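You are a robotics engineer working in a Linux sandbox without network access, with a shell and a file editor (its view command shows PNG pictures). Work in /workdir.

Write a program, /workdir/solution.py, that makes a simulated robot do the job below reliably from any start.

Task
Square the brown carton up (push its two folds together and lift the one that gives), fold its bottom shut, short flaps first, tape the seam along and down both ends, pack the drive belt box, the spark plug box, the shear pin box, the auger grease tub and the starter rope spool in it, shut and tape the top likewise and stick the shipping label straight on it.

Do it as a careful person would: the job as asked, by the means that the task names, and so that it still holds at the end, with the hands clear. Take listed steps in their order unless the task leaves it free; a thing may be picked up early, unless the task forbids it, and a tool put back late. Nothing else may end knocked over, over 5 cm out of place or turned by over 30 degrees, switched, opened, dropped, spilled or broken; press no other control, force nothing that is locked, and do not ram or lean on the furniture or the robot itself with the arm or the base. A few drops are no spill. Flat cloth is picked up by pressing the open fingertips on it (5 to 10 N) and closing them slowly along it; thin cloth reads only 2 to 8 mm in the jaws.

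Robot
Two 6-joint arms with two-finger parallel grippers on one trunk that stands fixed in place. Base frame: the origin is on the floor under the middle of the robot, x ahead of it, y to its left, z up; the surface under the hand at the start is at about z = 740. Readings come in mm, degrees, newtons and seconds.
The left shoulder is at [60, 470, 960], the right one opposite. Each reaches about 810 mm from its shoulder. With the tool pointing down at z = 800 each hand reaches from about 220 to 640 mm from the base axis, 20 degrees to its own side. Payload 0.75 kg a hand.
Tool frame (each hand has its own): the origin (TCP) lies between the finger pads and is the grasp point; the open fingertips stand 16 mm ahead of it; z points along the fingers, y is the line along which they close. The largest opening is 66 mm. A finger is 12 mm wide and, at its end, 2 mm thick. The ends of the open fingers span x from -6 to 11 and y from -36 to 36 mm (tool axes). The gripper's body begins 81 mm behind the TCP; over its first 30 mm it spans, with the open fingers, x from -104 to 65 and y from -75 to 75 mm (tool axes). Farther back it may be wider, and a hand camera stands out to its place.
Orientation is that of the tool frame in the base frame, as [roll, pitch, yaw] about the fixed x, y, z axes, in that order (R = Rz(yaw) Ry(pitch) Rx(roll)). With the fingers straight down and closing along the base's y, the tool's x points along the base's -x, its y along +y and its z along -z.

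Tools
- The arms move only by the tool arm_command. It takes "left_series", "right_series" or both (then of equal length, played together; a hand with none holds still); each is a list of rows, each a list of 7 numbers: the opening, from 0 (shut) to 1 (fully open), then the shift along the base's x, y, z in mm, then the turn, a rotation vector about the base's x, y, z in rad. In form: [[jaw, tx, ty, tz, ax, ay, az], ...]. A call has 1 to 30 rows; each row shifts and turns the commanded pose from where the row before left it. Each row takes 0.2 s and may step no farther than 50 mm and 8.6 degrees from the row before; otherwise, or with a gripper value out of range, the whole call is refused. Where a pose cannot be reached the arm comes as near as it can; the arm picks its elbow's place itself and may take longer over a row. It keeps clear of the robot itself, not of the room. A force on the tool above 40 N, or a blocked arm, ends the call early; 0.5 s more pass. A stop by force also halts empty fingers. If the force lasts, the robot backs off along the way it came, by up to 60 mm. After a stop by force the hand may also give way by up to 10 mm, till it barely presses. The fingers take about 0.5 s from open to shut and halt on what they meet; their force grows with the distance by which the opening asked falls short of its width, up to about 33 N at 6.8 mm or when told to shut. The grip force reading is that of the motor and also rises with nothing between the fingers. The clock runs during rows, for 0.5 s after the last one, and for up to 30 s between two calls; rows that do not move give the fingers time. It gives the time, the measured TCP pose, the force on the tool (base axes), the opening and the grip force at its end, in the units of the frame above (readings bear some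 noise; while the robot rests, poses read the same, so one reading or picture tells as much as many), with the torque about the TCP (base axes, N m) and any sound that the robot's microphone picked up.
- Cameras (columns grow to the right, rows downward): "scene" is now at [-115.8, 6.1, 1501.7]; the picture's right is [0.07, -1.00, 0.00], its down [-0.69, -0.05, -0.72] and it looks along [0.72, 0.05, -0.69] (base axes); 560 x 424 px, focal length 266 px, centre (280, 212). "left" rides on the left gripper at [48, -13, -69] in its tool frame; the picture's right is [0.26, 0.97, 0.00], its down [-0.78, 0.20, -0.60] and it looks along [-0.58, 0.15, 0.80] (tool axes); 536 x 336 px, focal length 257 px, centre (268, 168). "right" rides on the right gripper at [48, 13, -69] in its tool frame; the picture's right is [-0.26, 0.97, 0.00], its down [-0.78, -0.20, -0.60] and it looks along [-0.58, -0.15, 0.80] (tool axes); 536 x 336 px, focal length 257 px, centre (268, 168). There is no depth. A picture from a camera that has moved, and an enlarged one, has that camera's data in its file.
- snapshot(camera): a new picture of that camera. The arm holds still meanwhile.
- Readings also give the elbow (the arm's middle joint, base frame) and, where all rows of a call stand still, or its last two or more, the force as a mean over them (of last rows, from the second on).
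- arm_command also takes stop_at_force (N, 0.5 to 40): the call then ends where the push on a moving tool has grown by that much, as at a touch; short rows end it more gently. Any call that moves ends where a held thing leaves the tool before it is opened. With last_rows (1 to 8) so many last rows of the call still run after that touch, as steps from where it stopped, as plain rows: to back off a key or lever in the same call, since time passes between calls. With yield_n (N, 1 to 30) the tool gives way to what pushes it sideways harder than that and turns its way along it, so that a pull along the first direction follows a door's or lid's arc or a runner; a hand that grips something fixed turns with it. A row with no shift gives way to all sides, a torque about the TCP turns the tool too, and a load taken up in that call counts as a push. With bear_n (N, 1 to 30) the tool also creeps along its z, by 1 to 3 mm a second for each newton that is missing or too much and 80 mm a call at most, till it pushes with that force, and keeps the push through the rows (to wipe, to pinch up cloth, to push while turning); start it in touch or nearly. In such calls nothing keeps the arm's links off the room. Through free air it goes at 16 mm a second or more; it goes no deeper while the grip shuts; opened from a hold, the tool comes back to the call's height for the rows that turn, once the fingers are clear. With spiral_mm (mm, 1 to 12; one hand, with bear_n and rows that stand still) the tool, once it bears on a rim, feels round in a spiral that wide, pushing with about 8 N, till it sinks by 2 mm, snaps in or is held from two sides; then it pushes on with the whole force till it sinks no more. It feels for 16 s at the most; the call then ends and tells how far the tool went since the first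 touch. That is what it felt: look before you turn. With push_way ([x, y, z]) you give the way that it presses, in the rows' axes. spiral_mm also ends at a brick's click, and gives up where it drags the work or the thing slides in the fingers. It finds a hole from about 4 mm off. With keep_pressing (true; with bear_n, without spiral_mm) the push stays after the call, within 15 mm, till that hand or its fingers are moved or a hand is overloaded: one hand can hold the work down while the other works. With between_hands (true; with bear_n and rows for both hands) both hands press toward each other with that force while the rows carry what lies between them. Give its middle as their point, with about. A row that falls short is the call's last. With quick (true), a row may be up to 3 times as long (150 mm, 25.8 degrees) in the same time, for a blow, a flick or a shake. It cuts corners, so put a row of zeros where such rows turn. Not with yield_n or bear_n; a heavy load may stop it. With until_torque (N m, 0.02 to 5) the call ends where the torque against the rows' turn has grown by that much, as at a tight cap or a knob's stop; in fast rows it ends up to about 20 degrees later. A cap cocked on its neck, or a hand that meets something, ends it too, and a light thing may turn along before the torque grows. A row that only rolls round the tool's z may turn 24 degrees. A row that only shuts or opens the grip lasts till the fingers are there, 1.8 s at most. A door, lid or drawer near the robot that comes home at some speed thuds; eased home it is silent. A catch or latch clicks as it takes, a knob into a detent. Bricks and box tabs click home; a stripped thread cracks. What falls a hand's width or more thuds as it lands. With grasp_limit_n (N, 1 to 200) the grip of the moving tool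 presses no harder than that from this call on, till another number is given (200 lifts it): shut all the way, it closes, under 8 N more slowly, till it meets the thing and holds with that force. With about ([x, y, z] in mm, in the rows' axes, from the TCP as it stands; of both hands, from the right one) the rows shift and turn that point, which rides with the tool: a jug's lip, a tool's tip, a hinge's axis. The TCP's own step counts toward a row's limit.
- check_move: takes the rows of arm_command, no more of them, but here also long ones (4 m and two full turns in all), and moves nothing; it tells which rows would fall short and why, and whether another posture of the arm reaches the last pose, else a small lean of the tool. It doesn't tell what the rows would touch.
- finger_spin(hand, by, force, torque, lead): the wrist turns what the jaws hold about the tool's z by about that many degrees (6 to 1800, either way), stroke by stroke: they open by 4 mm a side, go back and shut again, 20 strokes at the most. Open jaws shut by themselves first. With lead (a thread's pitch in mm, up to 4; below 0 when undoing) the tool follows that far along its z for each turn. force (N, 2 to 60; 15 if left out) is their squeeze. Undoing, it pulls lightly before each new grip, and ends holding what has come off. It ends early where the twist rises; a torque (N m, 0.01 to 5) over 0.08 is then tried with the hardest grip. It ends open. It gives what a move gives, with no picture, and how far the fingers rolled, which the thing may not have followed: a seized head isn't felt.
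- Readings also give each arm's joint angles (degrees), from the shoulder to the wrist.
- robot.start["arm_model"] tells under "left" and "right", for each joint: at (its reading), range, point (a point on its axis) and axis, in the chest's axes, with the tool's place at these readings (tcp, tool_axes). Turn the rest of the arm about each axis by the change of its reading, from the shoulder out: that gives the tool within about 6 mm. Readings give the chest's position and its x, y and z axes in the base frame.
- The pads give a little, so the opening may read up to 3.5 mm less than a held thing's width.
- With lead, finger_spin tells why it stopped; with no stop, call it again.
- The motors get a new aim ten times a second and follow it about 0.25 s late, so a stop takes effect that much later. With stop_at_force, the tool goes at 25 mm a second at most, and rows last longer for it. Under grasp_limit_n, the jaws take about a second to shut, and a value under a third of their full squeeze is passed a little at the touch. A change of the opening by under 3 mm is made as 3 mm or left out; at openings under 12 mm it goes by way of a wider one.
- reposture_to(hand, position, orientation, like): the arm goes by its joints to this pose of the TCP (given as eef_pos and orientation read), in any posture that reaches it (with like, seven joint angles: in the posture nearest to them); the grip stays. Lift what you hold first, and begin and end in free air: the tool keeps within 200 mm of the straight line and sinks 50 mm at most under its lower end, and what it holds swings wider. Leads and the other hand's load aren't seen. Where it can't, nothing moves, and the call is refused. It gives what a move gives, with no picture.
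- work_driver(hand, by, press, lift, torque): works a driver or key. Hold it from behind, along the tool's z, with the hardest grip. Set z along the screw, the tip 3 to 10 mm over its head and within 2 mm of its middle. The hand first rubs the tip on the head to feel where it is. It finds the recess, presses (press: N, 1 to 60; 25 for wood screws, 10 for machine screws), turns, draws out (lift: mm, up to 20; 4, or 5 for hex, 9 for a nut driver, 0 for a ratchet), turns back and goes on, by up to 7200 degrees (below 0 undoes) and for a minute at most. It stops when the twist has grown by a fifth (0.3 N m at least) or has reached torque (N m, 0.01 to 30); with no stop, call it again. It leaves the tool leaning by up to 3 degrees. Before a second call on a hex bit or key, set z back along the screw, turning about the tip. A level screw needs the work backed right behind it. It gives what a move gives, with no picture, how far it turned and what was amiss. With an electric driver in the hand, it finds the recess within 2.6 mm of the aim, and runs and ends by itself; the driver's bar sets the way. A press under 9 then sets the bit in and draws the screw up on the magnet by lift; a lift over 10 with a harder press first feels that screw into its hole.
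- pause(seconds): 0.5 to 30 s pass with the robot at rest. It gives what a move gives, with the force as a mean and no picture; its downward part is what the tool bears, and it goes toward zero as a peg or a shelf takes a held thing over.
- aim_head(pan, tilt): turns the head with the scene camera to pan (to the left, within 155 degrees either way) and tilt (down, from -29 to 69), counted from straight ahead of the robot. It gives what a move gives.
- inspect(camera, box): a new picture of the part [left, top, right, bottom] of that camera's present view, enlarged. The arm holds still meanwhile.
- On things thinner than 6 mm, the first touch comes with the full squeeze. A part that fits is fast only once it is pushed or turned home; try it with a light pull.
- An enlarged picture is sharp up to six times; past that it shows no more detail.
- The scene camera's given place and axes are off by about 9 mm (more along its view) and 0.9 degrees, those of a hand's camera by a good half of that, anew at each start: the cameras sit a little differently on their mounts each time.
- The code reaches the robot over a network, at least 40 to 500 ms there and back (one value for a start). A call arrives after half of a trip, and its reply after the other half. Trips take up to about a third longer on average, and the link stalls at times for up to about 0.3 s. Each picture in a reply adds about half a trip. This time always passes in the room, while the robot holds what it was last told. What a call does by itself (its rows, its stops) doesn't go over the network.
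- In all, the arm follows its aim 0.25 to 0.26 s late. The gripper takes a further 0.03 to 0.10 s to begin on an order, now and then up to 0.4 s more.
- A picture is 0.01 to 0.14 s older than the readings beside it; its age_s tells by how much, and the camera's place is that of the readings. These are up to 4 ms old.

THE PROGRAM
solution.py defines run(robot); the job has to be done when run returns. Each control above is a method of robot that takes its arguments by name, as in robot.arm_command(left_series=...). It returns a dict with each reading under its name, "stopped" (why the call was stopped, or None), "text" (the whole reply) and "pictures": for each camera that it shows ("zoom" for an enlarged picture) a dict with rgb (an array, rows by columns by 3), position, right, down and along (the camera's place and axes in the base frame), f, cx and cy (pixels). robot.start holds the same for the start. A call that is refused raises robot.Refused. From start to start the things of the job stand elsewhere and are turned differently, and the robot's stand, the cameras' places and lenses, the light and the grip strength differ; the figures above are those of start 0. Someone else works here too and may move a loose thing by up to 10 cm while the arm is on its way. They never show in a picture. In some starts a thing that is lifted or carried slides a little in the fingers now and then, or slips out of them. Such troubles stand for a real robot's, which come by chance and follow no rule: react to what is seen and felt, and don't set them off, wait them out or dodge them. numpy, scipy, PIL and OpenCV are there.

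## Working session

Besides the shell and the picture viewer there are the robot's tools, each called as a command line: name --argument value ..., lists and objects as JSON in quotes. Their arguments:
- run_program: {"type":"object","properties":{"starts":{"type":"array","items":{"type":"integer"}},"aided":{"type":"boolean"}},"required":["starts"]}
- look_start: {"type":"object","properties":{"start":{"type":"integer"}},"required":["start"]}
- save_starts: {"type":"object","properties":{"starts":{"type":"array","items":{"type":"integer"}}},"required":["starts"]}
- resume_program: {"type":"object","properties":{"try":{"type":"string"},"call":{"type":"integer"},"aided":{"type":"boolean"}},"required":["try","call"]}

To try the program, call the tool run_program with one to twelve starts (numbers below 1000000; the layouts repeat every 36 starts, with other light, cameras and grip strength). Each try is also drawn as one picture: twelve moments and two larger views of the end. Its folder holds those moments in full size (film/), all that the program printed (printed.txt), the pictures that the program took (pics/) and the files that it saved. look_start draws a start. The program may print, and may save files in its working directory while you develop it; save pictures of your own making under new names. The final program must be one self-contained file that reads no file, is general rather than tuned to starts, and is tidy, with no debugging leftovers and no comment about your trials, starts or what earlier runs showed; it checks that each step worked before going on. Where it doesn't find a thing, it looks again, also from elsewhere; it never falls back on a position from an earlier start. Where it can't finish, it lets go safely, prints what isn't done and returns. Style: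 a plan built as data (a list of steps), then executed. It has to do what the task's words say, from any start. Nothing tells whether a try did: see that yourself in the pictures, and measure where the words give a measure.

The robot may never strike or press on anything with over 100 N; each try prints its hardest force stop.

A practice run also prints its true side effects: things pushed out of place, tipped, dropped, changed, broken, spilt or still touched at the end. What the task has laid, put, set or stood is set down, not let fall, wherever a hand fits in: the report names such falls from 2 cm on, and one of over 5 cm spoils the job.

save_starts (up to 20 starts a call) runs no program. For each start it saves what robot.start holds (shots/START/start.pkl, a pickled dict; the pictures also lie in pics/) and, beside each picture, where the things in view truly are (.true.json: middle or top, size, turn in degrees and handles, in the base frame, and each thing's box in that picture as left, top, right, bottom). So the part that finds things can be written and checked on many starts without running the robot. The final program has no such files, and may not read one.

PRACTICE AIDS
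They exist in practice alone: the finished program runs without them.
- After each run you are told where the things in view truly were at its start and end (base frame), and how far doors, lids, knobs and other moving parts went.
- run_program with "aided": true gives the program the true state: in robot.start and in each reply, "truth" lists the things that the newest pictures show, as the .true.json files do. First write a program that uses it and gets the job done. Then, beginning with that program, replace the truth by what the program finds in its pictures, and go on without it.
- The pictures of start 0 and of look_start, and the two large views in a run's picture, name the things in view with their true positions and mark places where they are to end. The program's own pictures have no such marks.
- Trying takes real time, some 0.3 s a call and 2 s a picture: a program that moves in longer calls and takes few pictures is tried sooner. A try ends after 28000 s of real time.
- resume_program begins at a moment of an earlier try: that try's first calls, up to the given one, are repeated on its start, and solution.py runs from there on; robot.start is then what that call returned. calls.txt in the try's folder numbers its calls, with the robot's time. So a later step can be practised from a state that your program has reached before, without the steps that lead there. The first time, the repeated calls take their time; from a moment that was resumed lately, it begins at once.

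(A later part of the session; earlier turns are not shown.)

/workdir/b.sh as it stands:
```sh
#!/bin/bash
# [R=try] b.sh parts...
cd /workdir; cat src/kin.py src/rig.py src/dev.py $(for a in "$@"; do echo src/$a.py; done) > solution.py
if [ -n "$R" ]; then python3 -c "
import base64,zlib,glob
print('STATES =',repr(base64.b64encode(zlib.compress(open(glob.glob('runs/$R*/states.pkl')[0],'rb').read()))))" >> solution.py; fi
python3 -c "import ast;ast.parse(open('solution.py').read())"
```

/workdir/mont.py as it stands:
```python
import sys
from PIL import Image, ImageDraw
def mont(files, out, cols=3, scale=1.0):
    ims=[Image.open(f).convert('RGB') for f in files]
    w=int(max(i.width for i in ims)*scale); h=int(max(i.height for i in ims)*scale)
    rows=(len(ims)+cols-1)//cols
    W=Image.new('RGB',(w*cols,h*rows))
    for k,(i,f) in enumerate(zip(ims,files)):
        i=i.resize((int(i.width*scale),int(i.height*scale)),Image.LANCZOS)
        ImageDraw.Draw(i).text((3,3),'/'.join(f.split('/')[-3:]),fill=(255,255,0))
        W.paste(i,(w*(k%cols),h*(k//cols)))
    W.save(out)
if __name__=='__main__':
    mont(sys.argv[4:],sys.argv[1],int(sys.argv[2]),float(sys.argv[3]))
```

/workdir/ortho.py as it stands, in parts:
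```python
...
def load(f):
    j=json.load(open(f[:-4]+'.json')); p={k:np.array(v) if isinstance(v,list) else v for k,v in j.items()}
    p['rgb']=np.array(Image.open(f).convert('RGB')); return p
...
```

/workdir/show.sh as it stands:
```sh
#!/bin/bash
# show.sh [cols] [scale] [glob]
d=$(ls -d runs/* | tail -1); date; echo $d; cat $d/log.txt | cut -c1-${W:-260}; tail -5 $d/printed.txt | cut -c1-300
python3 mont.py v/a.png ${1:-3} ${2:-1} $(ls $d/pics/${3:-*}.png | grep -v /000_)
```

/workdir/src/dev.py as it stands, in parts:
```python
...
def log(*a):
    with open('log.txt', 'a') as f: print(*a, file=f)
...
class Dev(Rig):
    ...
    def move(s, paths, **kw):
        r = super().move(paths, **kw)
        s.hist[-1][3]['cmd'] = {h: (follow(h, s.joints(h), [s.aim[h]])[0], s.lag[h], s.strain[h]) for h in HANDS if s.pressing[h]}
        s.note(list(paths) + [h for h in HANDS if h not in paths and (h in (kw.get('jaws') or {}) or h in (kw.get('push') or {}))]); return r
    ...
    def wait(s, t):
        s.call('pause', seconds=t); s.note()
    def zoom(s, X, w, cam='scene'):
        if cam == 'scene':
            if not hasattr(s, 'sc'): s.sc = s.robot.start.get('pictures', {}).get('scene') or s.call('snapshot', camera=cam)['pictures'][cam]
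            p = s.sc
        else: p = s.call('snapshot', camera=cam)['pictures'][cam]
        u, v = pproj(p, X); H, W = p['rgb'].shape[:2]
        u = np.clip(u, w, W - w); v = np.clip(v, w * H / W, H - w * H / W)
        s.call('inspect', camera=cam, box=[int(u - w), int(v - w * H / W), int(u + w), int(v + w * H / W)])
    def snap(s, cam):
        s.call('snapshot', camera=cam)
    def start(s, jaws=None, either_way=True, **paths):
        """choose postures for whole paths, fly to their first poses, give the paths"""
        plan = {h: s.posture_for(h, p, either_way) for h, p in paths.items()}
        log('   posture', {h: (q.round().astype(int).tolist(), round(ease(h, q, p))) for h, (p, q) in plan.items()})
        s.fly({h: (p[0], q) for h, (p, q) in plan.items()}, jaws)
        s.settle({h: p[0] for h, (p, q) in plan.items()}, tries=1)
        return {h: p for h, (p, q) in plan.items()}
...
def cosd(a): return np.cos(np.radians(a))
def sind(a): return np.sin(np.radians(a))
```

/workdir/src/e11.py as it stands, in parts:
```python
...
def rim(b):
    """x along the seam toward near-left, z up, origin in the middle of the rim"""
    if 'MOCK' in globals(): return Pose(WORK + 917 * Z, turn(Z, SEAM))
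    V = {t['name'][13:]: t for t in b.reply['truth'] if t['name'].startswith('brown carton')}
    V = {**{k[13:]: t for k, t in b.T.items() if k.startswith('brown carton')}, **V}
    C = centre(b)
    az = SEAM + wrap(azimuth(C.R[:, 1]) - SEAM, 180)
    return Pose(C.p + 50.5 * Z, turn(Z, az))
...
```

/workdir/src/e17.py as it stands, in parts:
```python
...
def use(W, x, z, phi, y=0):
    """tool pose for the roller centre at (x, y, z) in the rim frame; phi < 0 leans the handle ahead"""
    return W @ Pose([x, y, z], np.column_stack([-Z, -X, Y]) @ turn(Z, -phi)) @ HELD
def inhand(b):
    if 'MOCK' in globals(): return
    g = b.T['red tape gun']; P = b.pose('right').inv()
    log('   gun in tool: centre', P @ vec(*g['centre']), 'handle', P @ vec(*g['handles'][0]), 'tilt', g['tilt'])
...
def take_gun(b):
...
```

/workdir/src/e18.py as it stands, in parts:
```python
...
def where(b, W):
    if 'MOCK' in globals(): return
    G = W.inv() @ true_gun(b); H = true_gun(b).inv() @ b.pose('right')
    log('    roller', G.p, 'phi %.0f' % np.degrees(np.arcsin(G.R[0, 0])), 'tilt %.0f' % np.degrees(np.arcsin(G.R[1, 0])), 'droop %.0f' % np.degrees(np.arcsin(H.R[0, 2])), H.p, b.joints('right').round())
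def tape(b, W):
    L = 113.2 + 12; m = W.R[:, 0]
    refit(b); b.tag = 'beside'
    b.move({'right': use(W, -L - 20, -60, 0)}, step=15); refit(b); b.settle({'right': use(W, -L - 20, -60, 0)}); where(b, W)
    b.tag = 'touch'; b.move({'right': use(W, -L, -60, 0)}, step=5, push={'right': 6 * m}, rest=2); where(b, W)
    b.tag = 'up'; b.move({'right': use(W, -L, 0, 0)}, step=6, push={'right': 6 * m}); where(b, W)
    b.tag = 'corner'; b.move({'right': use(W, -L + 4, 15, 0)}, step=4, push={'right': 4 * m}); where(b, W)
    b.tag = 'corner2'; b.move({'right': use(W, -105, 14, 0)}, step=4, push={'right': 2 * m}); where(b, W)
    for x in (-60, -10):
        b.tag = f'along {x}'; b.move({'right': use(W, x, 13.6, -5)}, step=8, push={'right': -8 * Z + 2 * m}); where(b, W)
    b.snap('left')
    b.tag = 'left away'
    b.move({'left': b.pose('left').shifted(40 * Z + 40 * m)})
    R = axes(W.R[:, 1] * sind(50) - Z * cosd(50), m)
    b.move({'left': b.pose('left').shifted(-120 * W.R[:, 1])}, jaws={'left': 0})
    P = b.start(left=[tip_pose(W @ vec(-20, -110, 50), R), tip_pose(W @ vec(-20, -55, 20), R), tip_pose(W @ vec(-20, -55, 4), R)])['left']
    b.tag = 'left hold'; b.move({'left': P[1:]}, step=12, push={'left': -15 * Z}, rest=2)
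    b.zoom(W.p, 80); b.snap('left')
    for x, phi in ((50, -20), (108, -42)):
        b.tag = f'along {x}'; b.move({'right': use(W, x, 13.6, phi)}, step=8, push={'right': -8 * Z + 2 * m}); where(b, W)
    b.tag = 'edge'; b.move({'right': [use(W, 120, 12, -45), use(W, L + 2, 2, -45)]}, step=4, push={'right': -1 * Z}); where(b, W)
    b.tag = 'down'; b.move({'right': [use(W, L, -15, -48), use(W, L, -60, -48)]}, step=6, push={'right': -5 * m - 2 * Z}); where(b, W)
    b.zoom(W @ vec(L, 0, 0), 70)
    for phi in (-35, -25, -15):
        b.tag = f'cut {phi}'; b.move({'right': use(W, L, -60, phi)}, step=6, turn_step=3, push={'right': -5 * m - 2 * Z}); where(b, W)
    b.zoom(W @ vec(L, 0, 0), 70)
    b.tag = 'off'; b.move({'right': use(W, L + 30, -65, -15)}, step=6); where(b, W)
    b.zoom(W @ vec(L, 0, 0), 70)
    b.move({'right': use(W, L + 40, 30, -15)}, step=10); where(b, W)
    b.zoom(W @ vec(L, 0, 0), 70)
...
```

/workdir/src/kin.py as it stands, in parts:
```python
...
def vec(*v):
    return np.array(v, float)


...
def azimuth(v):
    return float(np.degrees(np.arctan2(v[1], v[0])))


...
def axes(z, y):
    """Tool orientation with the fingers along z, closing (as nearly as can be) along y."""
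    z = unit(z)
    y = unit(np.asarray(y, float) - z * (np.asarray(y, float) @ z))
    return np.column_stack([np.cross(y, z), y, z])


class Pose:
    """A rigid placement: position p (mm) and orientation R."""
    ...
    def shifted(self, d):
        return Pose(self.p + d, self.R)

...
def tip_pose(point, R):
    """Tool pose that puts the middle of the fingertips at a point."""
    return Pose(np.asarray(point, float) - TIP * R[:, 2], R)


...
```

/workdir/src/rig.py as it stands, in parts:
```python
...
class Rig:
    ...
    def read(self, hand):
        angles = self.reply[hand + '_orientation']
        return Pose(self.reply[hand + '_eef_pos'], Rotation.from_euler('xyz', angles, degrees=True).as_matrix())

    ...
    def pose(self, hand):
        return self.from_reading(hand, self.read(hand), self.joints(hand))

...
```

View /workdir/v/a.png

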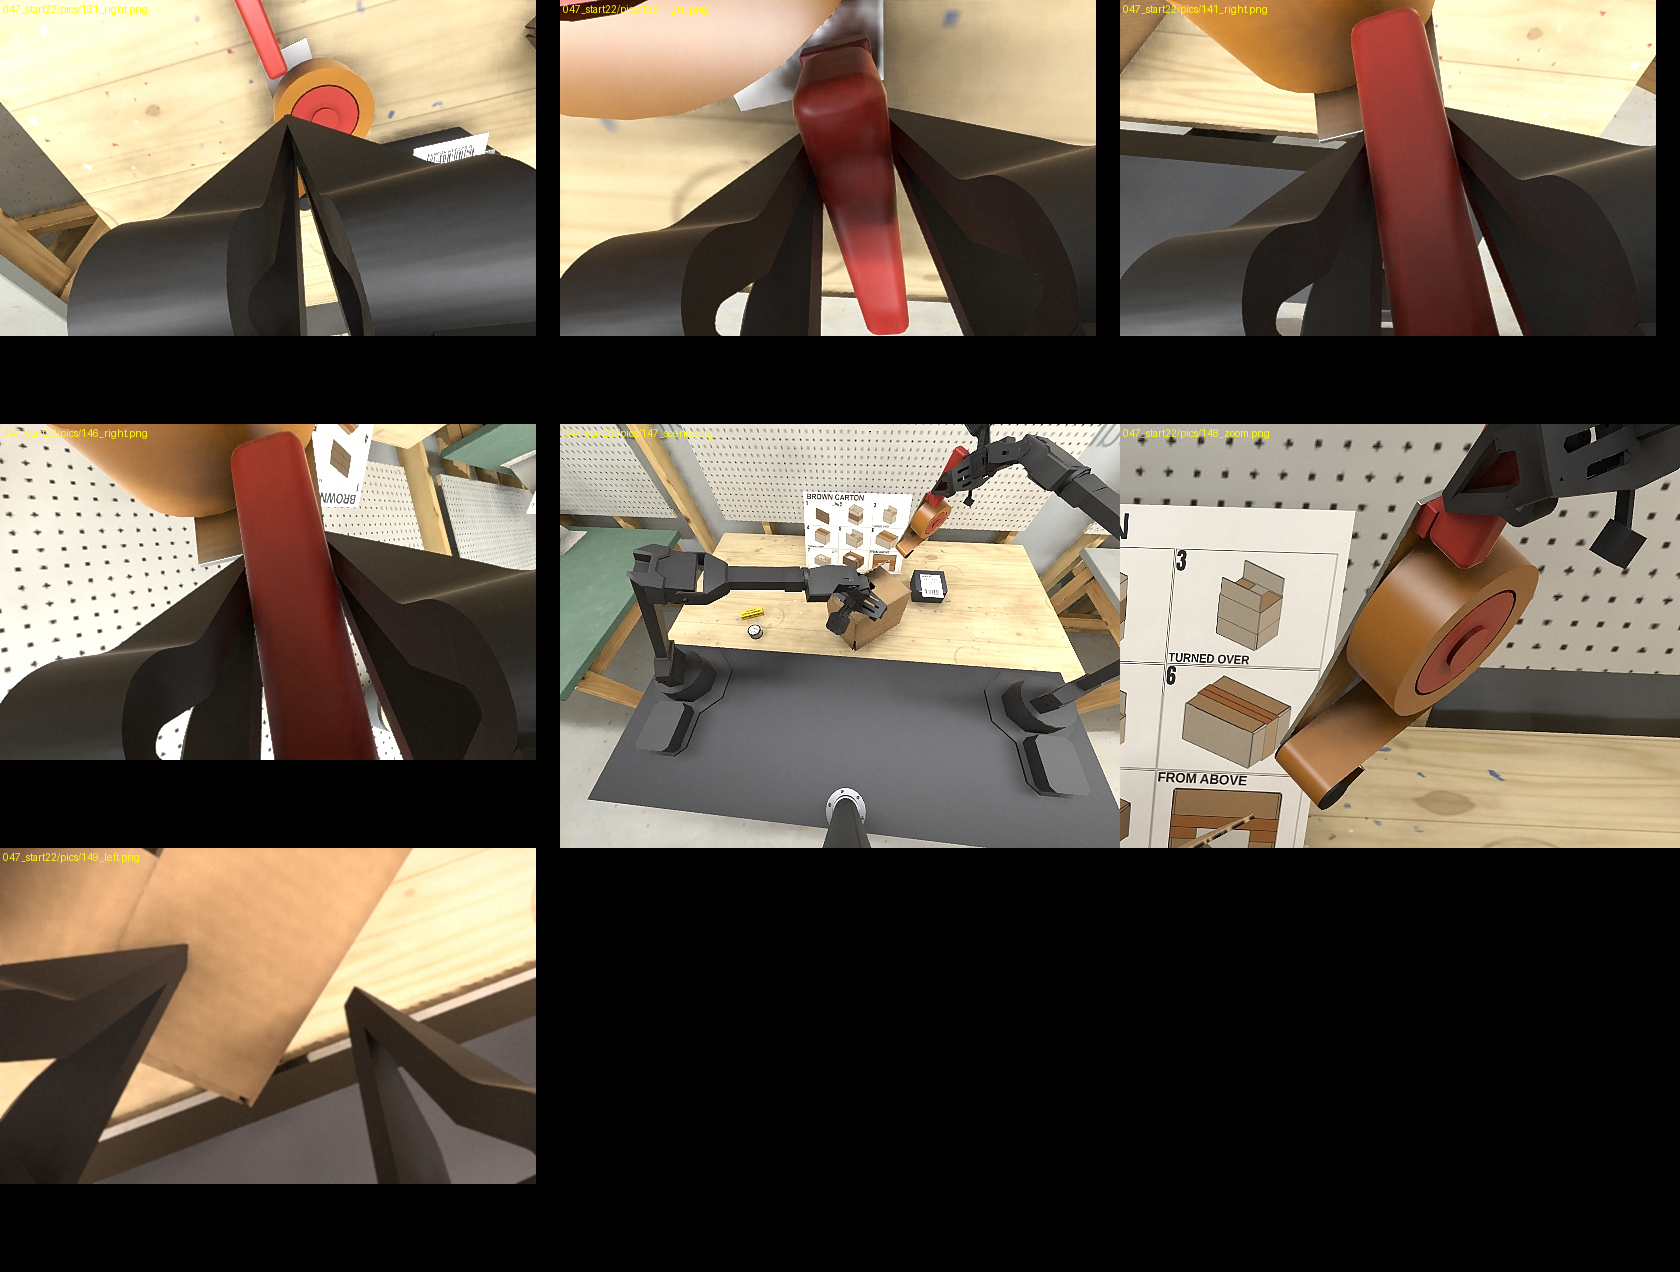

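```bash
cd /workdir && sed -i 's/^DROOP = 38; GRIP_A = -55/DROOP = 52; GRIP_A = -55/; s/33.5, -7.3\]/33.5, -9.4]/' src/e17.py && cat > src/e19.py <<'E'
def run(robot):
    b = Dev(robot); b.wait(0.5)
    W = rim(b); m = W.R[:, 0]; R = axes(-m * sind(30) - Z * cosd(30), W.R[:, 1] * np.sign(W.R[:, 1] @ b.pose('left').R[:, 1]))
    b.tag = 'press'
    b.move({'left': tip_pose(W @ vec(35, 0, 3), R)}, step=10, push={'left': -10 * Z}, rest=2)
    W = rim(b); log('rim', W.p, azimuth(W.R[:, 0]))
    take_gun(b)
    L = 125.2; b.tag = 'gun over'
    b.start(either_way=False, right=[use(W, -L - 50, 30, 0), use(W, -L, -60, 0), use(W, 0, 14, -10)]); inhand(b)
    b.snap('right'); b.zoom(W @ vec(-L - 70, 0, 110), 45); b.snap('left'); where(b, W)
E
./b.sh e11 e15 e17 e18 e19
```

```text
(no output)
```

resume_program --try "041_start22" --call 98 --aided true

```text
start 22: the program ran to its end; ended at 185 s after 19 calls; force stops 0; side effects: spares back bottom is still touched; spares front bottom is still touched; spares gun is still touched; picture: runs/048_start22/film.png
truly, at the start (base frame, mm): drive belt box middle [562.0, 139.0, 753.0], turned -174.0 degrees; brown carton inside top [325.0, 70.0, 818.0], turned -90.0 degrees; spark plug box middle [374.0, 417.0, 752.0], turned 113.0 degrees; shear pin box middle [587.0, 270.0, 754.0], turned -155.0 degrees; auger grease tub middle [540.0, 34.0, 758.0], turned -16.0 degrees; starter rope spool middle [289.0, 379.0, 755.0], turned -103.0 degrees; shipping label middle [515.0, -275.0, 815.0], turned -90.0 degrees; brown carton back bottom flap middle [281.0, -80.0, 751.0], turned to 0.0 degrees (shut 90.0, open 0.0); brown carton back wall middle [370.0, -80.0, 751.0], turned to 178.0 degrees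 (shut 90.0, open 0.0); brown carton front bottom flap middle [281.0, 70.0, 742.0], turned to 0.0 degrees (shut 90.0, open 0.0); brown carton left bottom flap middle [285.0, 105.0, 748.0], turned to 0.0 degrees (shut 90.0, open 0.0); brown carton back top flap middle [459.0, -80.0, 751.0], turned to 0.0 degrees (shut 90.0, open 0.0); brown carton left wall middle [370.0, 105.0, 748.0], turned to 2.0 degrees (shut 90.0, open 0.0); brown carton front top flap middle [459.0, 70.0, 742.0], turned to 0.0 degrees (shut 90.0, open 0.0); brown carton left top flap middle [455.0, 105.0, 748.0], turned to 0.0 degrees (shut 90.0, open 0.0); label feeder middle [541.0, -275.0, 777.0], turned -90.0 degrees
truly, at the end (base frame, mm): brown carton middle [375.0, 5.0, 866.0], turned 143.0 degrees; drive belt box middle [562.0, 139.0, 753.0], turned -174.0 degrees; brown carton inside top [329.0, -57.0, 911.0], turned 143.0 degrees; spark plug box middle [374.0, 417.0, 752.0], turned 113.0 degrees; shear pin box middle [587.0, 270.0, 754.0], turned -155.0 degrees; starter rope spool middle [289.0, 379.0, 755.0], turned -103.0 degrees; shipping label middle [515.0, -275.0, 815.0], turned -90.0 degrees; brown carton right bottom flap middle [269.0, -13.0, 913.0], turned to 90.0 degrees (shut 90.0, open 0.0); brown carton front bottom flap middle [352.0, -26.0, 917.0], turned to 90.3 degrees (shut 90.0, open 0.0); brown carton back bottom flap middle [305.0, -87.0, 920.0], turned to 86.4 degrees (shut 90.0, open 0.0); red tape gun middle [510.0, -191.0, 1085.0], turned -156.0 degrees; brown carton right wall middle [239.0, 10.0, 866.0], turned to 89.4 degrees (shut 90.0, open 0.0); brown carton back wall middle [282.0, -118.0, 866.0], turned to 90.6 degrees (shut 90.0, open 0.0); brown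 carton left bottom flap middle [388.0, -100.0, 913.0], turned to 90.0 degrees (shut 90.0, open 0.0); brown carton right top flap middle [239.0, 10.0, 781.0], turned to -0.0 degrees (shut 90.0, open 0.0); brown carton left wall middle [419.0, -123.0, 866.0], turned to 89.4 degrees (shut 90.0, open 0.0)
truly, parts that move: brown carton back bottom flap turns from 90 (shut) to 0 (open) degrees: 0 at the start, 0 to 86.4 on the way, 86.4 at the end; brown carton back wall turns from 90 (shut) to 0 (open) degrees: 178 at the start, 90.4 to 178 on the way, 90.6 at the end; brown carton front bottom flap turns from 90 (shut) to 0 (open) degrees: 0 at the start, 0 to 90.3 on the way, 90.3 at the end; brown carton left bottom flap turns from 90 (shut) to 0 (open) degrees: 0 at the start, 0 to 90 on the way, 90 at the end; brown carton back top flap turns from 90 (shut) to 0 (open) degrees: 0 at the start, 0 to 2.1 on the way, 0.7 at the end; brown carton left wall turns from 90 (shut) to 0 (open) degrees: 2 at the start, 2 to 89.5 on the way, 89.4 at the end; brown carton front top flap turns from 90 (shut) to 0 (open) degrees: 0 at the start, -0.9 to 1.3 on the way, 1.3 at the end; brown carton left top flap turns from 90 (shut) to 0 (open) degrees: 0 at the start, 0 to 0 on the way, 0 at the end
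```

```bash
cd /workdir && ./show.sh 2 1.3 '14[6-9]*' | sed 's/LBF.*car/car/'; tail -3 $(ls -d runs/* | tail -1)/calls.txt
```

```text
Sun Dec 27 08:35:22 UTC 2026
runs/048_start22
#0 t153 start || BBF=46 FBF=41 car 373 3 866 y143 t90
#1 t154 start
#2 t156 press |l 289 -27 942 e -3 5 9 F -1 -2 13 w64 || BBF=85 FBF=89 car 374 5 866 y143 t90
rim [327.5 -55.9 916.5] 143.13010235415598
   posture {'right': ([6, -14, 121, 0, 73, 6], 53)}
#3 t160 gun look |r 328 -440 980 e -2 0 0 F -4 0 -2 w0 || BBF=86 FBF=90 car 375 5 866 y143 t90
q5 176.0188749458813 9.018874945881294 [  6.   13.9 139.5   0.   26.6 167. ]
   posture {'right': ([6, 0, 137, 0, 43, 167], 8)}
#5 t165 gun above |r 321 -442 839 e -1 0 0 F 1 0 2 w50 || BBF=86 FBF=90 car 375 5 866 y143 t90 gun 374 -416 769 y10 t0
#6 t166 gun above |r 323 -443 841 e 0 -1 2 F 4 1 -1 w50
#7 t168 gun above |r 321 -442 768 e -2 0 -1 F 2 0 2 w50
#8 t169 gun above |r 322 -442 768 e 0 0 -1 F -4 1 1 w50
#9 t170 grip |r 323 -442 768 e 1 0 0 F -3 0 -1 w22 || BBF=86 FBF=90 car 375 5 866 y143 t90 gun 369 -410 769 y18 t0
#11 t174 gun lift |r 369 -427 1050 e 4 1 -1 F 1 0 -7 w22 || BBF=86 FBF=90 car 375 5 866 y143 t90 gun 403 -393 1010 y22 t51
   gun in tool: centre [ 43.5 -20.9  40.1] handle [-15.5  -0.1 -32. ] tilt 51
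   posture {'right': ([28, 13, 65, 16, 68, -26], 40)}
#14 t183 gun over |r 504 -174 1143 e 3 0 -5 F -6 -3 -8 w22 || BBF=86 FBF=90 car 375 5 866 y143 t90 gun 508 -193 1084 y-155 t86
#15 t184 gun over |r 502 -172 1144 e 2 1 -4 F 7 4 -1 w22 || BBF=86 FBF=90 car 375 5 866 y143 t90 gun 510 -191 1084 y-159 t88
   gun in tool: centre [ 44.6 -17.4  40.9] handle [-14.9  -1.1 -31.9] tilt 88
    roller [-175.7    2.6   27.4] phi 0 tilt 2 droop 51 [-200.3   32.9   -9.1] [ 28.  14.  64.  16.  69. -26.]
115 184.3 s snapshot
116 184.4 s inspect
117 184.6 s snapshot
```

View /workdir/v/a.png

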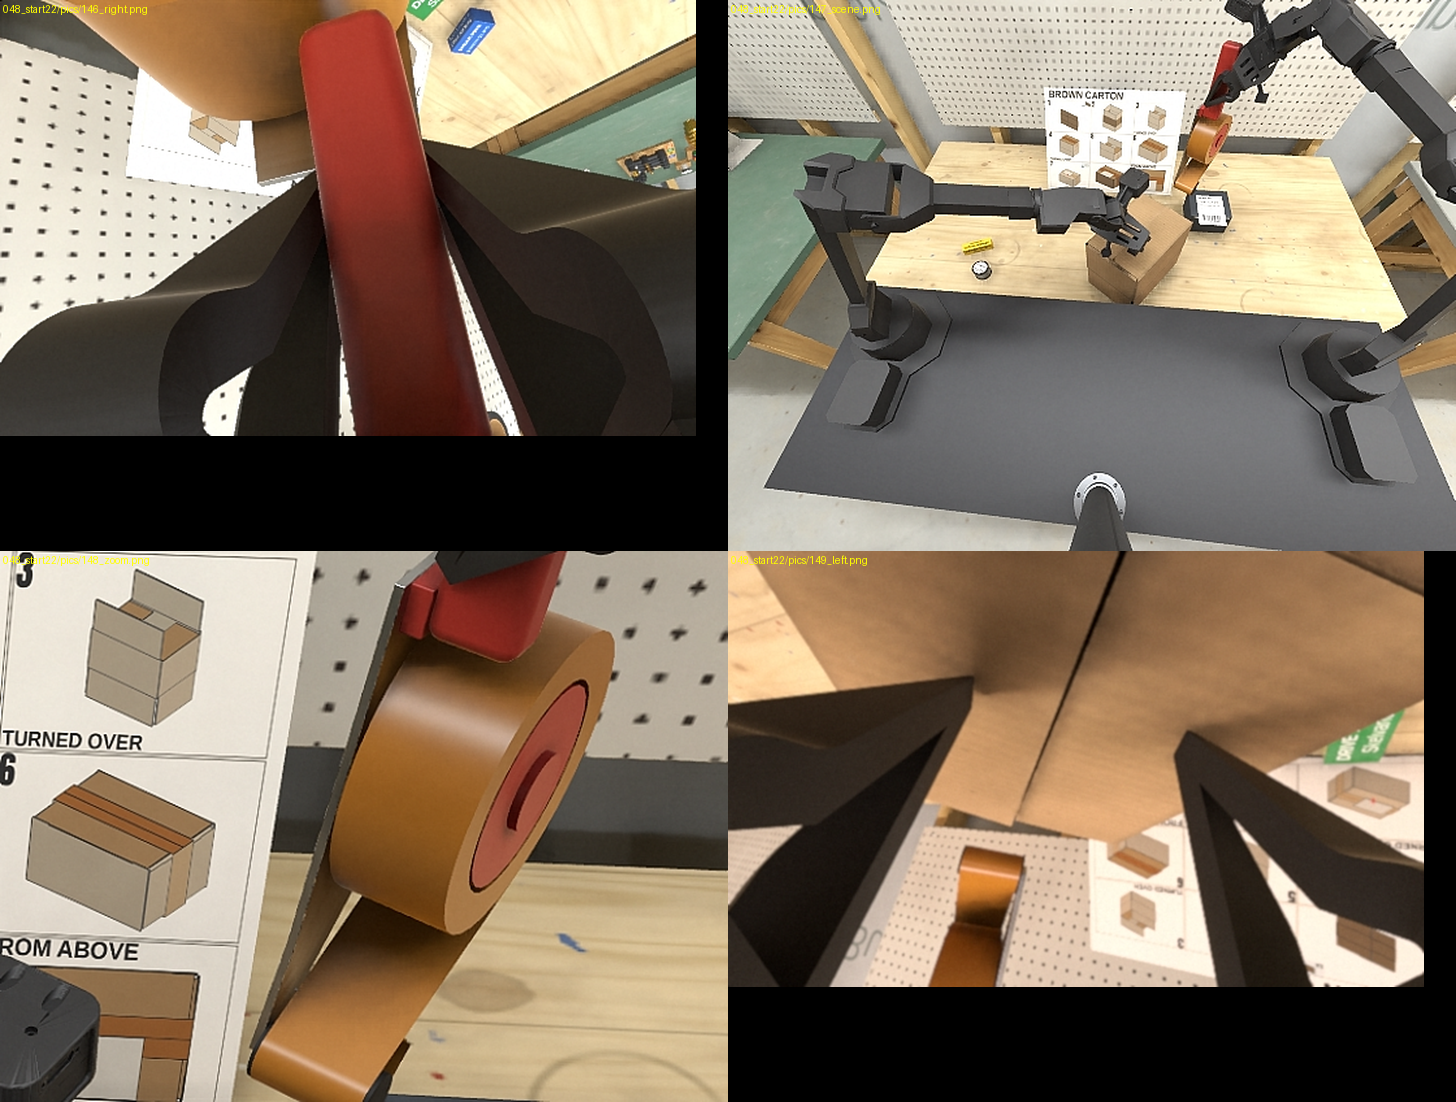

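```bash
cd /workdir && python3 - <<'E'
s=open('src/e18.py').read()
s=s.replace("def run(robot):\n    b = Dev(robot); b.load['right'] = 4.5; b.wait(0.5)","def run(robot):\n    b = Dev(robot); b.wait(0.5)")
s=s.replace("""    for x in (-60, -10):
        b.tag = f'along {x}'; b.move({'right': use(W, x, 13.6, -5)}, step=8, push={'right': -8 * Z + 2 * m}); where(b, W)
    b.snap('left')
""","""    for x in (-80, -50, -15):
        b.tag = f'along {x}'; b.move({'right': use(W, x, 13.6, -5)}, step=8, push={'right': -8 * Z + 2 * m}); where(b, W)
        b.snap('left')
""")
s=s.replace("b.move({'left': b.pose('left').shifted(40 * Z + 40 * m)})","b.move({'left': [b.pose('left').shifted(10 * Z), b.pose('left').shifted(40 * Z + 40 * m)]}, step=8)")
s=s.replace("for x, phi in ((50, -20), (108, -42)):","for x, phi in ((20, -12), (50, -20), (80, -32), (108, -42)):")
s=s.replace("""    b.zoom(W @ vec(L, 0, 0), 70)
def run""","""    b.zoom(W @ vec(L, 0, 0), 70)
    b.move({'left': b.pose('left').shifted(60 * Z)})
    b.start(left=[Pose(W @ vec(-170, -80, 60), axes(-Z + 0.8 * W.R[:, 1], m))]); b.snap('left')
def run""")
open('src/e18.py','w').write(s)
E
R=048 ./b.sh e11 e15 e17 e18; python3 mock.py 22
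```

```text
  File "/workdir/solution.py", line 606, in run
    tape(b, W)
    ~~~~^^^^^^
  File "/workdir/solution.py", line 600, in tape
    b.start(left=[Pose(W @ vec(-170, -80, 60), axes(-Z + 0.8 * W.R[:, 1], m))]); b.snap('left')
    ~~~~~~~^^^^^^^^^^^^^^^^^^^^^^^^^^^^^^^^^^^^^^^^^^^^^^^^^^^^^^^^^^^^^^^^^^^^
  File "/workdir/solution.py", line 392, in start
    plan = {h: s.posture_for(h, p, either_way) for h, p in paths.items()}
               ~~~~~~~~~~~~~^^^^^^^^^^^^^^^^^^
  File "/workdir/solution.py", line 305, in posture_for
    raise Stuck(f'the {hand} hand has no posture for {np.round(poses[0].p)}')
<run_path>.Stuck: the left hand has no posture for [535. -62. 977.]

left away {'mutual': 23}
along 108 {'r.slack': 15}
edge {'r.slack': 0}
down {'r.slack': 2}
time 69 tags 22
```

resume_program --try "048_start22" --call 117 --aided true

```text
start 22: the program crashed; ended at 242 s after 36 calls; force stops 0; side effects: spares gun is still touched; picture: runs/049_start22/film.png
truly, at the start (base frame, mm): drive belt box middle [562.0, 139.0, 753.0], turned -174.0 degrees; brown carton inside top [325.0, 70.0, 818.0], turned -90.0 degrees; spark plug box middle [374.0, 417.0, 752.0], turned 113.0 degrees; shear pin box middle [587.0, 270.0, 754.0], turned -155.0 degrees; auger grease tub middle [540.0, 34.0, 758.0], turned -16.0 degrees; starter rope spool middle [289.0, 379.0, 755.0], turned -103.0 degrees; shipping label middle [515.0, -275.0, 815.0], turned -90.0 degrees; brown carton back bottom flap middle [281.0, -80.0, 751.0], turned to 0.0 degrees (shut 90.0, open 0.0); brown carton back wall middle [370.0, -80.0, 751.0], turned to 178.0 degrees (shut 90.0, open 0.0); brown carton front bottom flap middle [281.0, 70.0, 742.0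], turned to 0.0 degrees (shut 90.0, open 0.0); brown carton left bottom flap middle [285.0, 105.0, 748.0], turned to 0.0 degrees (shut 90.0, open 0.0); brown carton back top flap middle [459.0, -80.0, 751.0], turned to 0.0 degrees (shut 90.0, open 0.0); brown carton left wall middle [370.0, 105.0, 748.0], turned to 2.0 degrees (shut 90.0, open 0.0); brown carton front top flap middle [459.0, 70.0, 742.0], turned to 0.0 degrees (shut 90.0, open 0.0); brown carton left top flap middle [455.0, 105.0, 748.0], turned to 0.0 degrees (shut 90.0, open 0.0); label feeder middle [541.0, -275.0, 777.0], turned -90.0 degrees
truly, at the end (base frame, mm): brown carton middle [382.0, 0.0, 866.0], turned 145.0 degrees; brown carton inside top [338.0, -63.0, 911.0], turned 145.0 degrees; spark plug box middle [374.0, 417.0, 752.0], turned 113.0 degrees; shear pin box middle [587.0, 270.0, 754.0], turned -155.0 degrees; auger grease tub middle [540.0, 34.0, 758.0], turned -16.0 degrees; starter rope spool middle [289.0, 379.0, 755.0], turned -103.0 degrees; brown carton front bottom flap middle [360.0, -31.0, 917.0], turned to 90.3 degrees (shut 90.0, open 0.0); red tape gun middle [204.0, 35.0, 1089.0], turned -46.0 degrees; brown carton left bottom flap middle [398.0, -105.0, 913.0], turned to 90.0 degrees (shut 90.0, open 0.0); brown carton back bottom flap middle [314.0, -94.0, 917.0], turned to 90.0 degrees (shut 90.0, open 0.0); brown carton right bottom flap middle [276.0, -21.0, 913.0], turned to 90.0 degrees (shut 90.0, open 0.0); brown carton left wall middle [429.0, -127.0, 866.0], turned to 89.4 degrees (shut 90.0, open 0.0); brown carton right wall middle [245.0, 1.0, 866.0], turned to 89.4 degrees (shut 90.0, open 0.0); brown carton back wall middle [293.0, -125.0, 866.0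], turned to 90.6 degrees (shut 90.0, open 0.0); brown carton right top flap middle [245.0, 1.0, 782.0], turned to -0.0 degrees (shut 90.0, open 0.0); brown carton back top flap middle [293.0, -125.0, 778.0], turned to 0.3 degrees (shut 90.0, open 0.0)
truly, parts that move: brown carton back bottom flap turns from 90 (shut) to 0 (open) degrees: 0 at the start, 0 to 90.2 on the way, 90 at the end; brown carton back wall turns from 90 (shut) to 0 (open) degrees: 178 at the start, 90.4 to 178 on the way, 90.6 at the end; brown carton front bottom flap turns from 90 (shut) to 0 (open) degrees: 0 at the start, 0 to 90.3 on the way, 90.3 at the end; brown carton left bottom flap turns from 90 (shut) to 0 (open) degrees: 0 at the start, 0 to 90 on the way, 90 at the end; brown carton back top flap turns from 90 (shut) to 0 (open) degrees: 0 at the start, 0 to 0.3 on the way, 0.3 at the end; brown carton left wall turns from 90 (shut) to 0 (open) degrees: 2 at the start, 2 to 89.6 on the way, 89.4 at the end; brown carton front top flap turns from 90 (shut) to 0 (open) degrees: 0 at the start, 0 to 1.8 on the way, 1.7 at the end; brown carton left top flap turns from 90 (shut) to 0 (open) degrees: 0 at the start, 0 to 0 on the way, 0 at the end
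Traceback (most recent call last):
  File "solution.py", line 606, in run
    tape(b, W)
    ~~~~^^^^^^
  File "solution.py", line 600, in tape
    b.start(left=[Pose(W @ vec(-170, -80, 60), axes(-Z + 0.8 * W.R[:, 1], m))]); b.snap('left')
    ~~~~~~~^^^^^^^^^^^^^^^^^^^^^^^^^^^^^^^^^^^^^^^^^^^^^^^^^^^^^^^^^^^^^^^^^^^^
  File "solution.py", line 392, in start
    plan = {h: s.posture_for(h, p, either_way) for h, p in paths.items()}
               ~~~~~~~~~~~~~^^^^^^^^^^^^^^^^^^
  File "solution.py", line 305, in posture_for
    raise Stuck(f'the {hand} hand has no posture for {np.round(poses[0].p)}')
<run_path>.Stuck: the left hand has no posture for [512. -94. 976.]
```

```bash
cd /workdir && ./show.sh 4 0.8 | sed 's/BBF.*car/car/; s/ gun [-0-9 yt]*//'
```

```text
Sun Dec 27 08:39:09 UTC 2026
runs/049_start22
state of 184.0
#0 t185 start || car 375 5 866 y143 t90
#1 t186 start || car 375 5 866 y143 t90
rim [328.4 -55.8 916.5] 143.13010235415598
#2 t188 beside |r 473 -157 1059 e -3 -2 1 F 7 4 -3 w22 || car 375 5 866 y143 t90
    roller [-142.4    2.1  -58.4] phi 1 tilt 0 droop 51 [-201.    31.8   -7.5] [ 32.   8.  89.  17.  48. -29.]
#3 t190 touch |r 456 -141 1059 e -3 3 1 F 7 2 -2 w22 || car 375 5 866 y143 t90
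    roller [-126.7    1.7  -60.3] phi -2 tilt 0 droop 51 [-201.7   31.6   -8.7] [ 36.   7.  90.  14.  46. -25.]
#4 t192 up |r 455 -139 1119 e -3 5 1 F 0 -2 -5 w22 || car 375 5 866 y143 t90
    roller [-126.7   -1.1    0.3] phi -2 tilt -0 droop 51 [-201.1   32.    -8.5] [ 36.   6.  79.  12.  56. -22.]
#5 t194 corner |r 451 -136 1134 e -4 5 2 F -4 -2 -8 w22 || car 375 5 866 y143 t90
    roller [-116.9    0.1   16.4] phi -1 tilt -0 droop 51 [-201.2   32.5   -9.2] [ 37.   6.  76.  11.  59. -20.]
#6 t196 corner2 |r 444 -131 1136 e 1 1 5 F 6 3 1 w22 || car 375 5 866 y143 t90
    roller [-112.3   -1.    17.3] phi -2 tilt -0 droop 51 [-201.5   32.1   -8.9] [ 38.   6.  77.   9.  58. -18.]
#7 t197 along -80 |r 407 -104 1135 e -1 2 2 F 4 3 6 w22 || car 375 5 866 y143 t90heard: rip
    roller [-81.2   3.5  14.6] phi -6 tilt 1 droop 50 [-202.    31.9   -8.9] [47.  3. 80. -1. 56. -9.]
#9 t199 along -50 |r 382 -88 1135 e -2 1 2 F 3 3 5 w22 || car 375 5 866 y143 t90heard: rip
    roller [-52.9   3.1  14.3] phi -6 tilt 0 droop 50 [-202.4   31.9   -8.9] [52.  3. 81. -5. 57. -3.]
#11 t201 along -15 |r 353 -66 1136 e -4 1 2 F -1 -3 -1 w22 || car 375 5 866 y143 t90heard: rip
    roller [-16.6   7.2  14.4] phi -6 tilt 1 droop 50 [-202.6   31.5   -9.1] [57.  3. 81. -9. 58.  3.]
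#13 t204 left away |l 256 -1 991 e -1 2 10 F 3 -6 0 w66 || car 375 6 866 y143 t90
#14 t205 left away |l 326 93 994 e -2 -1 3 F 2 -6 1 w0 || car 375 6 866 y143 t90
   posture {'left': ([35, 44, 51, 50, 88, 85], 24)}
#15 t210 left away |l 418 32 972 e 0 2 -5 F -8 5 0 w0 || car 375 6 866 y143 t90
#16 t211 left away |l 418 29 975 e 1 -1 -2 F 7 -6 0 w0
#17 t214 left hold |l 380 -12 918 e -5 2 -13 F 5 -3 12 w0
#21 t217 along 20 |r 308 -30 1136 e -1 1 2 F -1 -5 3 w22 || car 375 6 866 y143 t90heard: rip
    roller [10.6  4.6 13.8] phi -15 tilt 1 droop 50 [-204.2   31.6   -9.5] [ 69.   6.  78. -24.  61.  14.]
#22 t219 along 50 |r 260 5 1131 e -2 1 1 F 0 -5 1 w22 || car 375 6 866 y143 t90heard: rip, rip
    roller [37.   8.3 13.7] phi -24 tilt 1 droop 49 [-206.1   31.7   -9.9] [ 79.  11.  73. -36.  69.  22.]
#23 t221 along 80 |r 202 48 1115 e -3 2 -2 F 1 -7 -1 w22 || car 375 6 866 y143 t90heard: rip
    roller [64.7  8.  14.1] phi -37 tilt 1 droop 49 [-207.    32.   -10.3] [ 90.  23.  62. -48.  80.  24.]
#24 t224 along 108 |r 154 84 1096 e -4 2 -5 F 2 -8 -2 w22 || car 375 6 866 y143 t90heard: rip
    roller [92.8  6.8 14.2] phi -47 tilt 1 droop 50 [-208.3   32.5   -9.8] [ 98.  36.  47. -56.  90.  22.]
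#25 t226 edge |r 129 100 1087 e -6 1 4 F 1 -9 -5 w22 || car 375 6 866 y143 t90
    roller [123.2   5.7   3.3] phi -46 tilt 0 droop 49 [-209.1   32.1   -9.5] [100.  42.  39. -58.  93.  21.]
#26 t230 down |r 130 101 1010 e 0 -1 -5 F -3 6 -1 w22 || car 375 6 866 y143 t90
    roller [124.2   9.7 -74.4] phi -46 tilt 2 droop 49 [-209.9   30.2   -9.9] [100.  44.  51. -60.  88.  32.]
#28 t232 cut -35 |r 156 80 1038 e -6 1 -2 F -5 10 0 w22 || car 380 2 866 y145 t90
    roller [131.7   9.8 -69.7] phi -33 tilt 1 droop 49 [-208.2   29.9   -9.4] [ 96.  31.  63. -52.  78.  37.]
#29 t234 cut -25 |r 179 61 1057 e -9 2 5 F -7 11 1 w22 || car 382 0 866 y145 t90
    roller [139.6   5.7 -62.6] phi -22 tilt 0 droop 49 [-207.3   29.    -9.6] [ 92.  22.  72. -45.  70.  39.]
#30 t236 cut -15 |r 207 40 1072 e -9 2 13 F -6 9 4 w23 || car 382 0 866 y145 t90
    roller [152.5   4.7 -52. ] phi -9 tilt -0 droop 49 [-205.    28.6   -9.1] [ 85.  14.  79. -37.  61.  38.]
#32 t238 off |r 189 56 1057 e -3 -1 4 F -1 -7 -6 w22 || car 382 0 866 y145 t90
    roller [161.    7.6 -65.6] phi -13 tilt 1 droop 49 [-205.5   28.7   -9.1] [ 88.  19.  75. -38.  64.  39.]
#34 t241 off |r 184 64 1147 e 0 2 -2 F 0 -9 -9 w22 || car 382 0 866 y145 t90
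    roller [172.6   6.6  23.5] phi -12 tilt 2 droop 49 [-205.8   29.5  -10.1] [ 88.  22.  52. -33.  80.  27.]
#36 t242 off |l 377 -13 974 e -2 0 -4 F 0 0 -2 w0 || car 382 0 866 y145 t90
    plan = {h: s.posture_for(h, p, either_way) for h, p in paths.items()}
               ~~~~~~~~~~~~~^^^^^^^^^^^^^^^^^^
  File "solution.py", line 305, in posture_for
    raise Stuck(f'the {hand} hand has no posture for {np.round(poses[0].p)}')
<run_path>.Stuck: the left hand has no posture for [512. -94. 976.]
```

View /workdir/v/a.png

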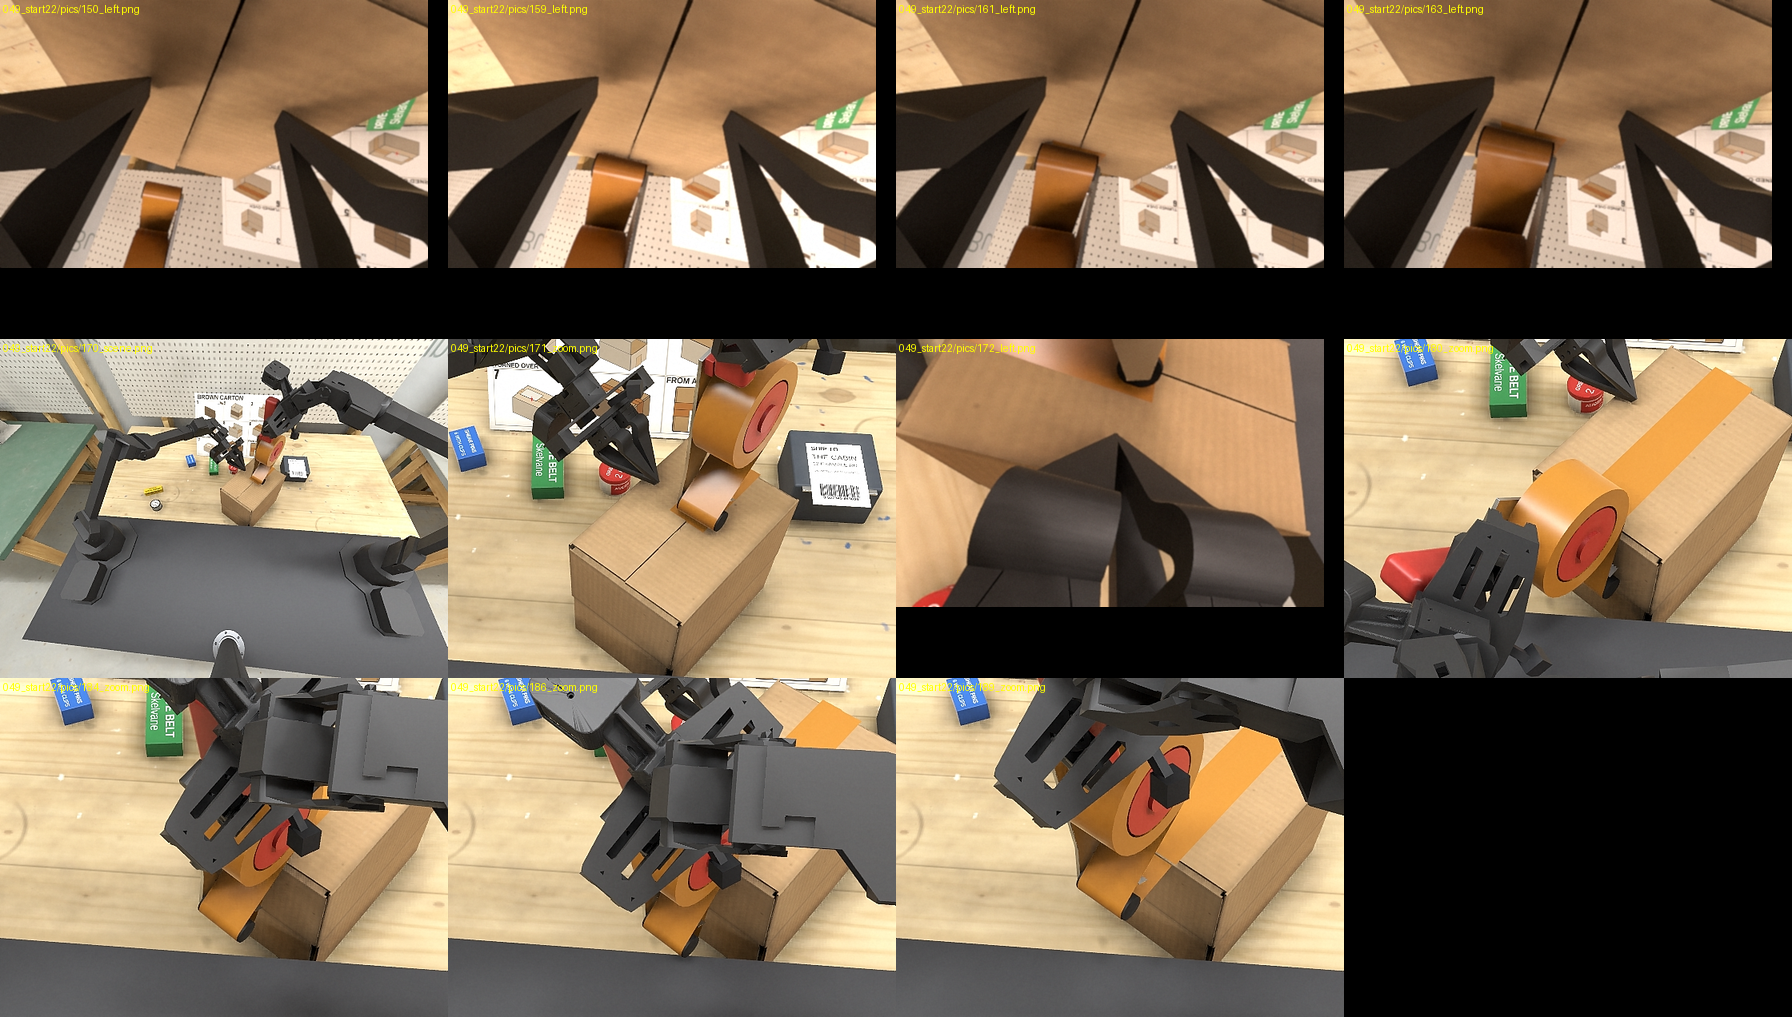

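```bash
cd /workdir && tail -12 runs/049_start22/calls.txt | tr '\n' ';'; cat > src/e19.py <<'E'
def run(robot):
    b = Dev(robot); b.wait(0.5)
    W = rim(b); m = W.R[:, 0]; L = 125.2
    b.zoom(W @ vec(L, 0, -20), 46)
    for x, z in ((L + 40, 60), (L + 10, 90), (L - 40, 110)):
        b.tag = f'away {x} {z}'; b.move({'right': use(W, x, z, -10)}, step=10); where(b, W)
        b.zoom(W @ vec(L, 0, -20), 46)
    b.move({'right': use(W, L - 100, 110, -10, y=120)}, step=20); where(b, W)
    b.zoom(W @ vec(L, 0, -20), 46); b.zoom(W @ vec(0, 0, 0), 60)
    b.tag = 'left look'
    b.start(left=[Pose(W @ vec(-150, -70, 70), axes(-Z + 0.4 * W.R[:, 1] - 0.2 * m, W.R[:, 1]))], either_way=False); b.snap('left')
    b.start(left=[Pose(W @ vec(-150, -70, 70), axes(-Z + 0.4 * W.R[:, 1] - 0.2 * m, -W.R[:, 1]))], either_way=False); b.snap('left')
E
R=049 ./b.sh e11 e15 e17 e18 e19; python3 mock.py 22
```

```text
142 226.4 s arm_command;143 229.6 s arm_command;144 229.8 s inspect;145 232.2 s arm_command;146 234.0 s arm_command;147 235.8 s arm_command;148 235.9 s inspect;149 237.8 s arm_command;150 237.9 s inspect;151 240.6 s arm_command;152 240.7 s inspect;153 241.8 s arm_command;         ~~~~~~~~^^^
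  File "/workdir/solution.py", line 612, in run
    b.tag = f'away {x} {z}'; b.move({'right': use(W, x, z, -10)}, step=10); where(b, W)
                             ~~~~~~^^^^^^^^^^^^^^^^^^^^^^^^^^^^^^^^^^^^^^^
  File "/workdir/solution.py", line 356, in move
    r = super().move(paths, **kw)
  File "/workdir/solution.py", line 271, in move
    plans = {h: self.rows(h, dense[h] + dense[h][-1:] * rest, push.get(h, np.zeros(3))) for h in paths}
                ~~~~~~~~~^^^^^^^^^^^^^^^^^^^^^^^^^^^^^^^^^^^^^^^^^^^^^^^^^^^^^^^^^^^^^^
  File "/workdir/solution.py", line 250, in rows
    raise Stuck(f'the {hand} hand cannot reach {np.round(pose.p)}')
<run_path>.Stuck: the right hand cannot reach [ 243.   56. 1211.]

away 165.2 60 {'r.slack': 12}
time 5 tags 1
```

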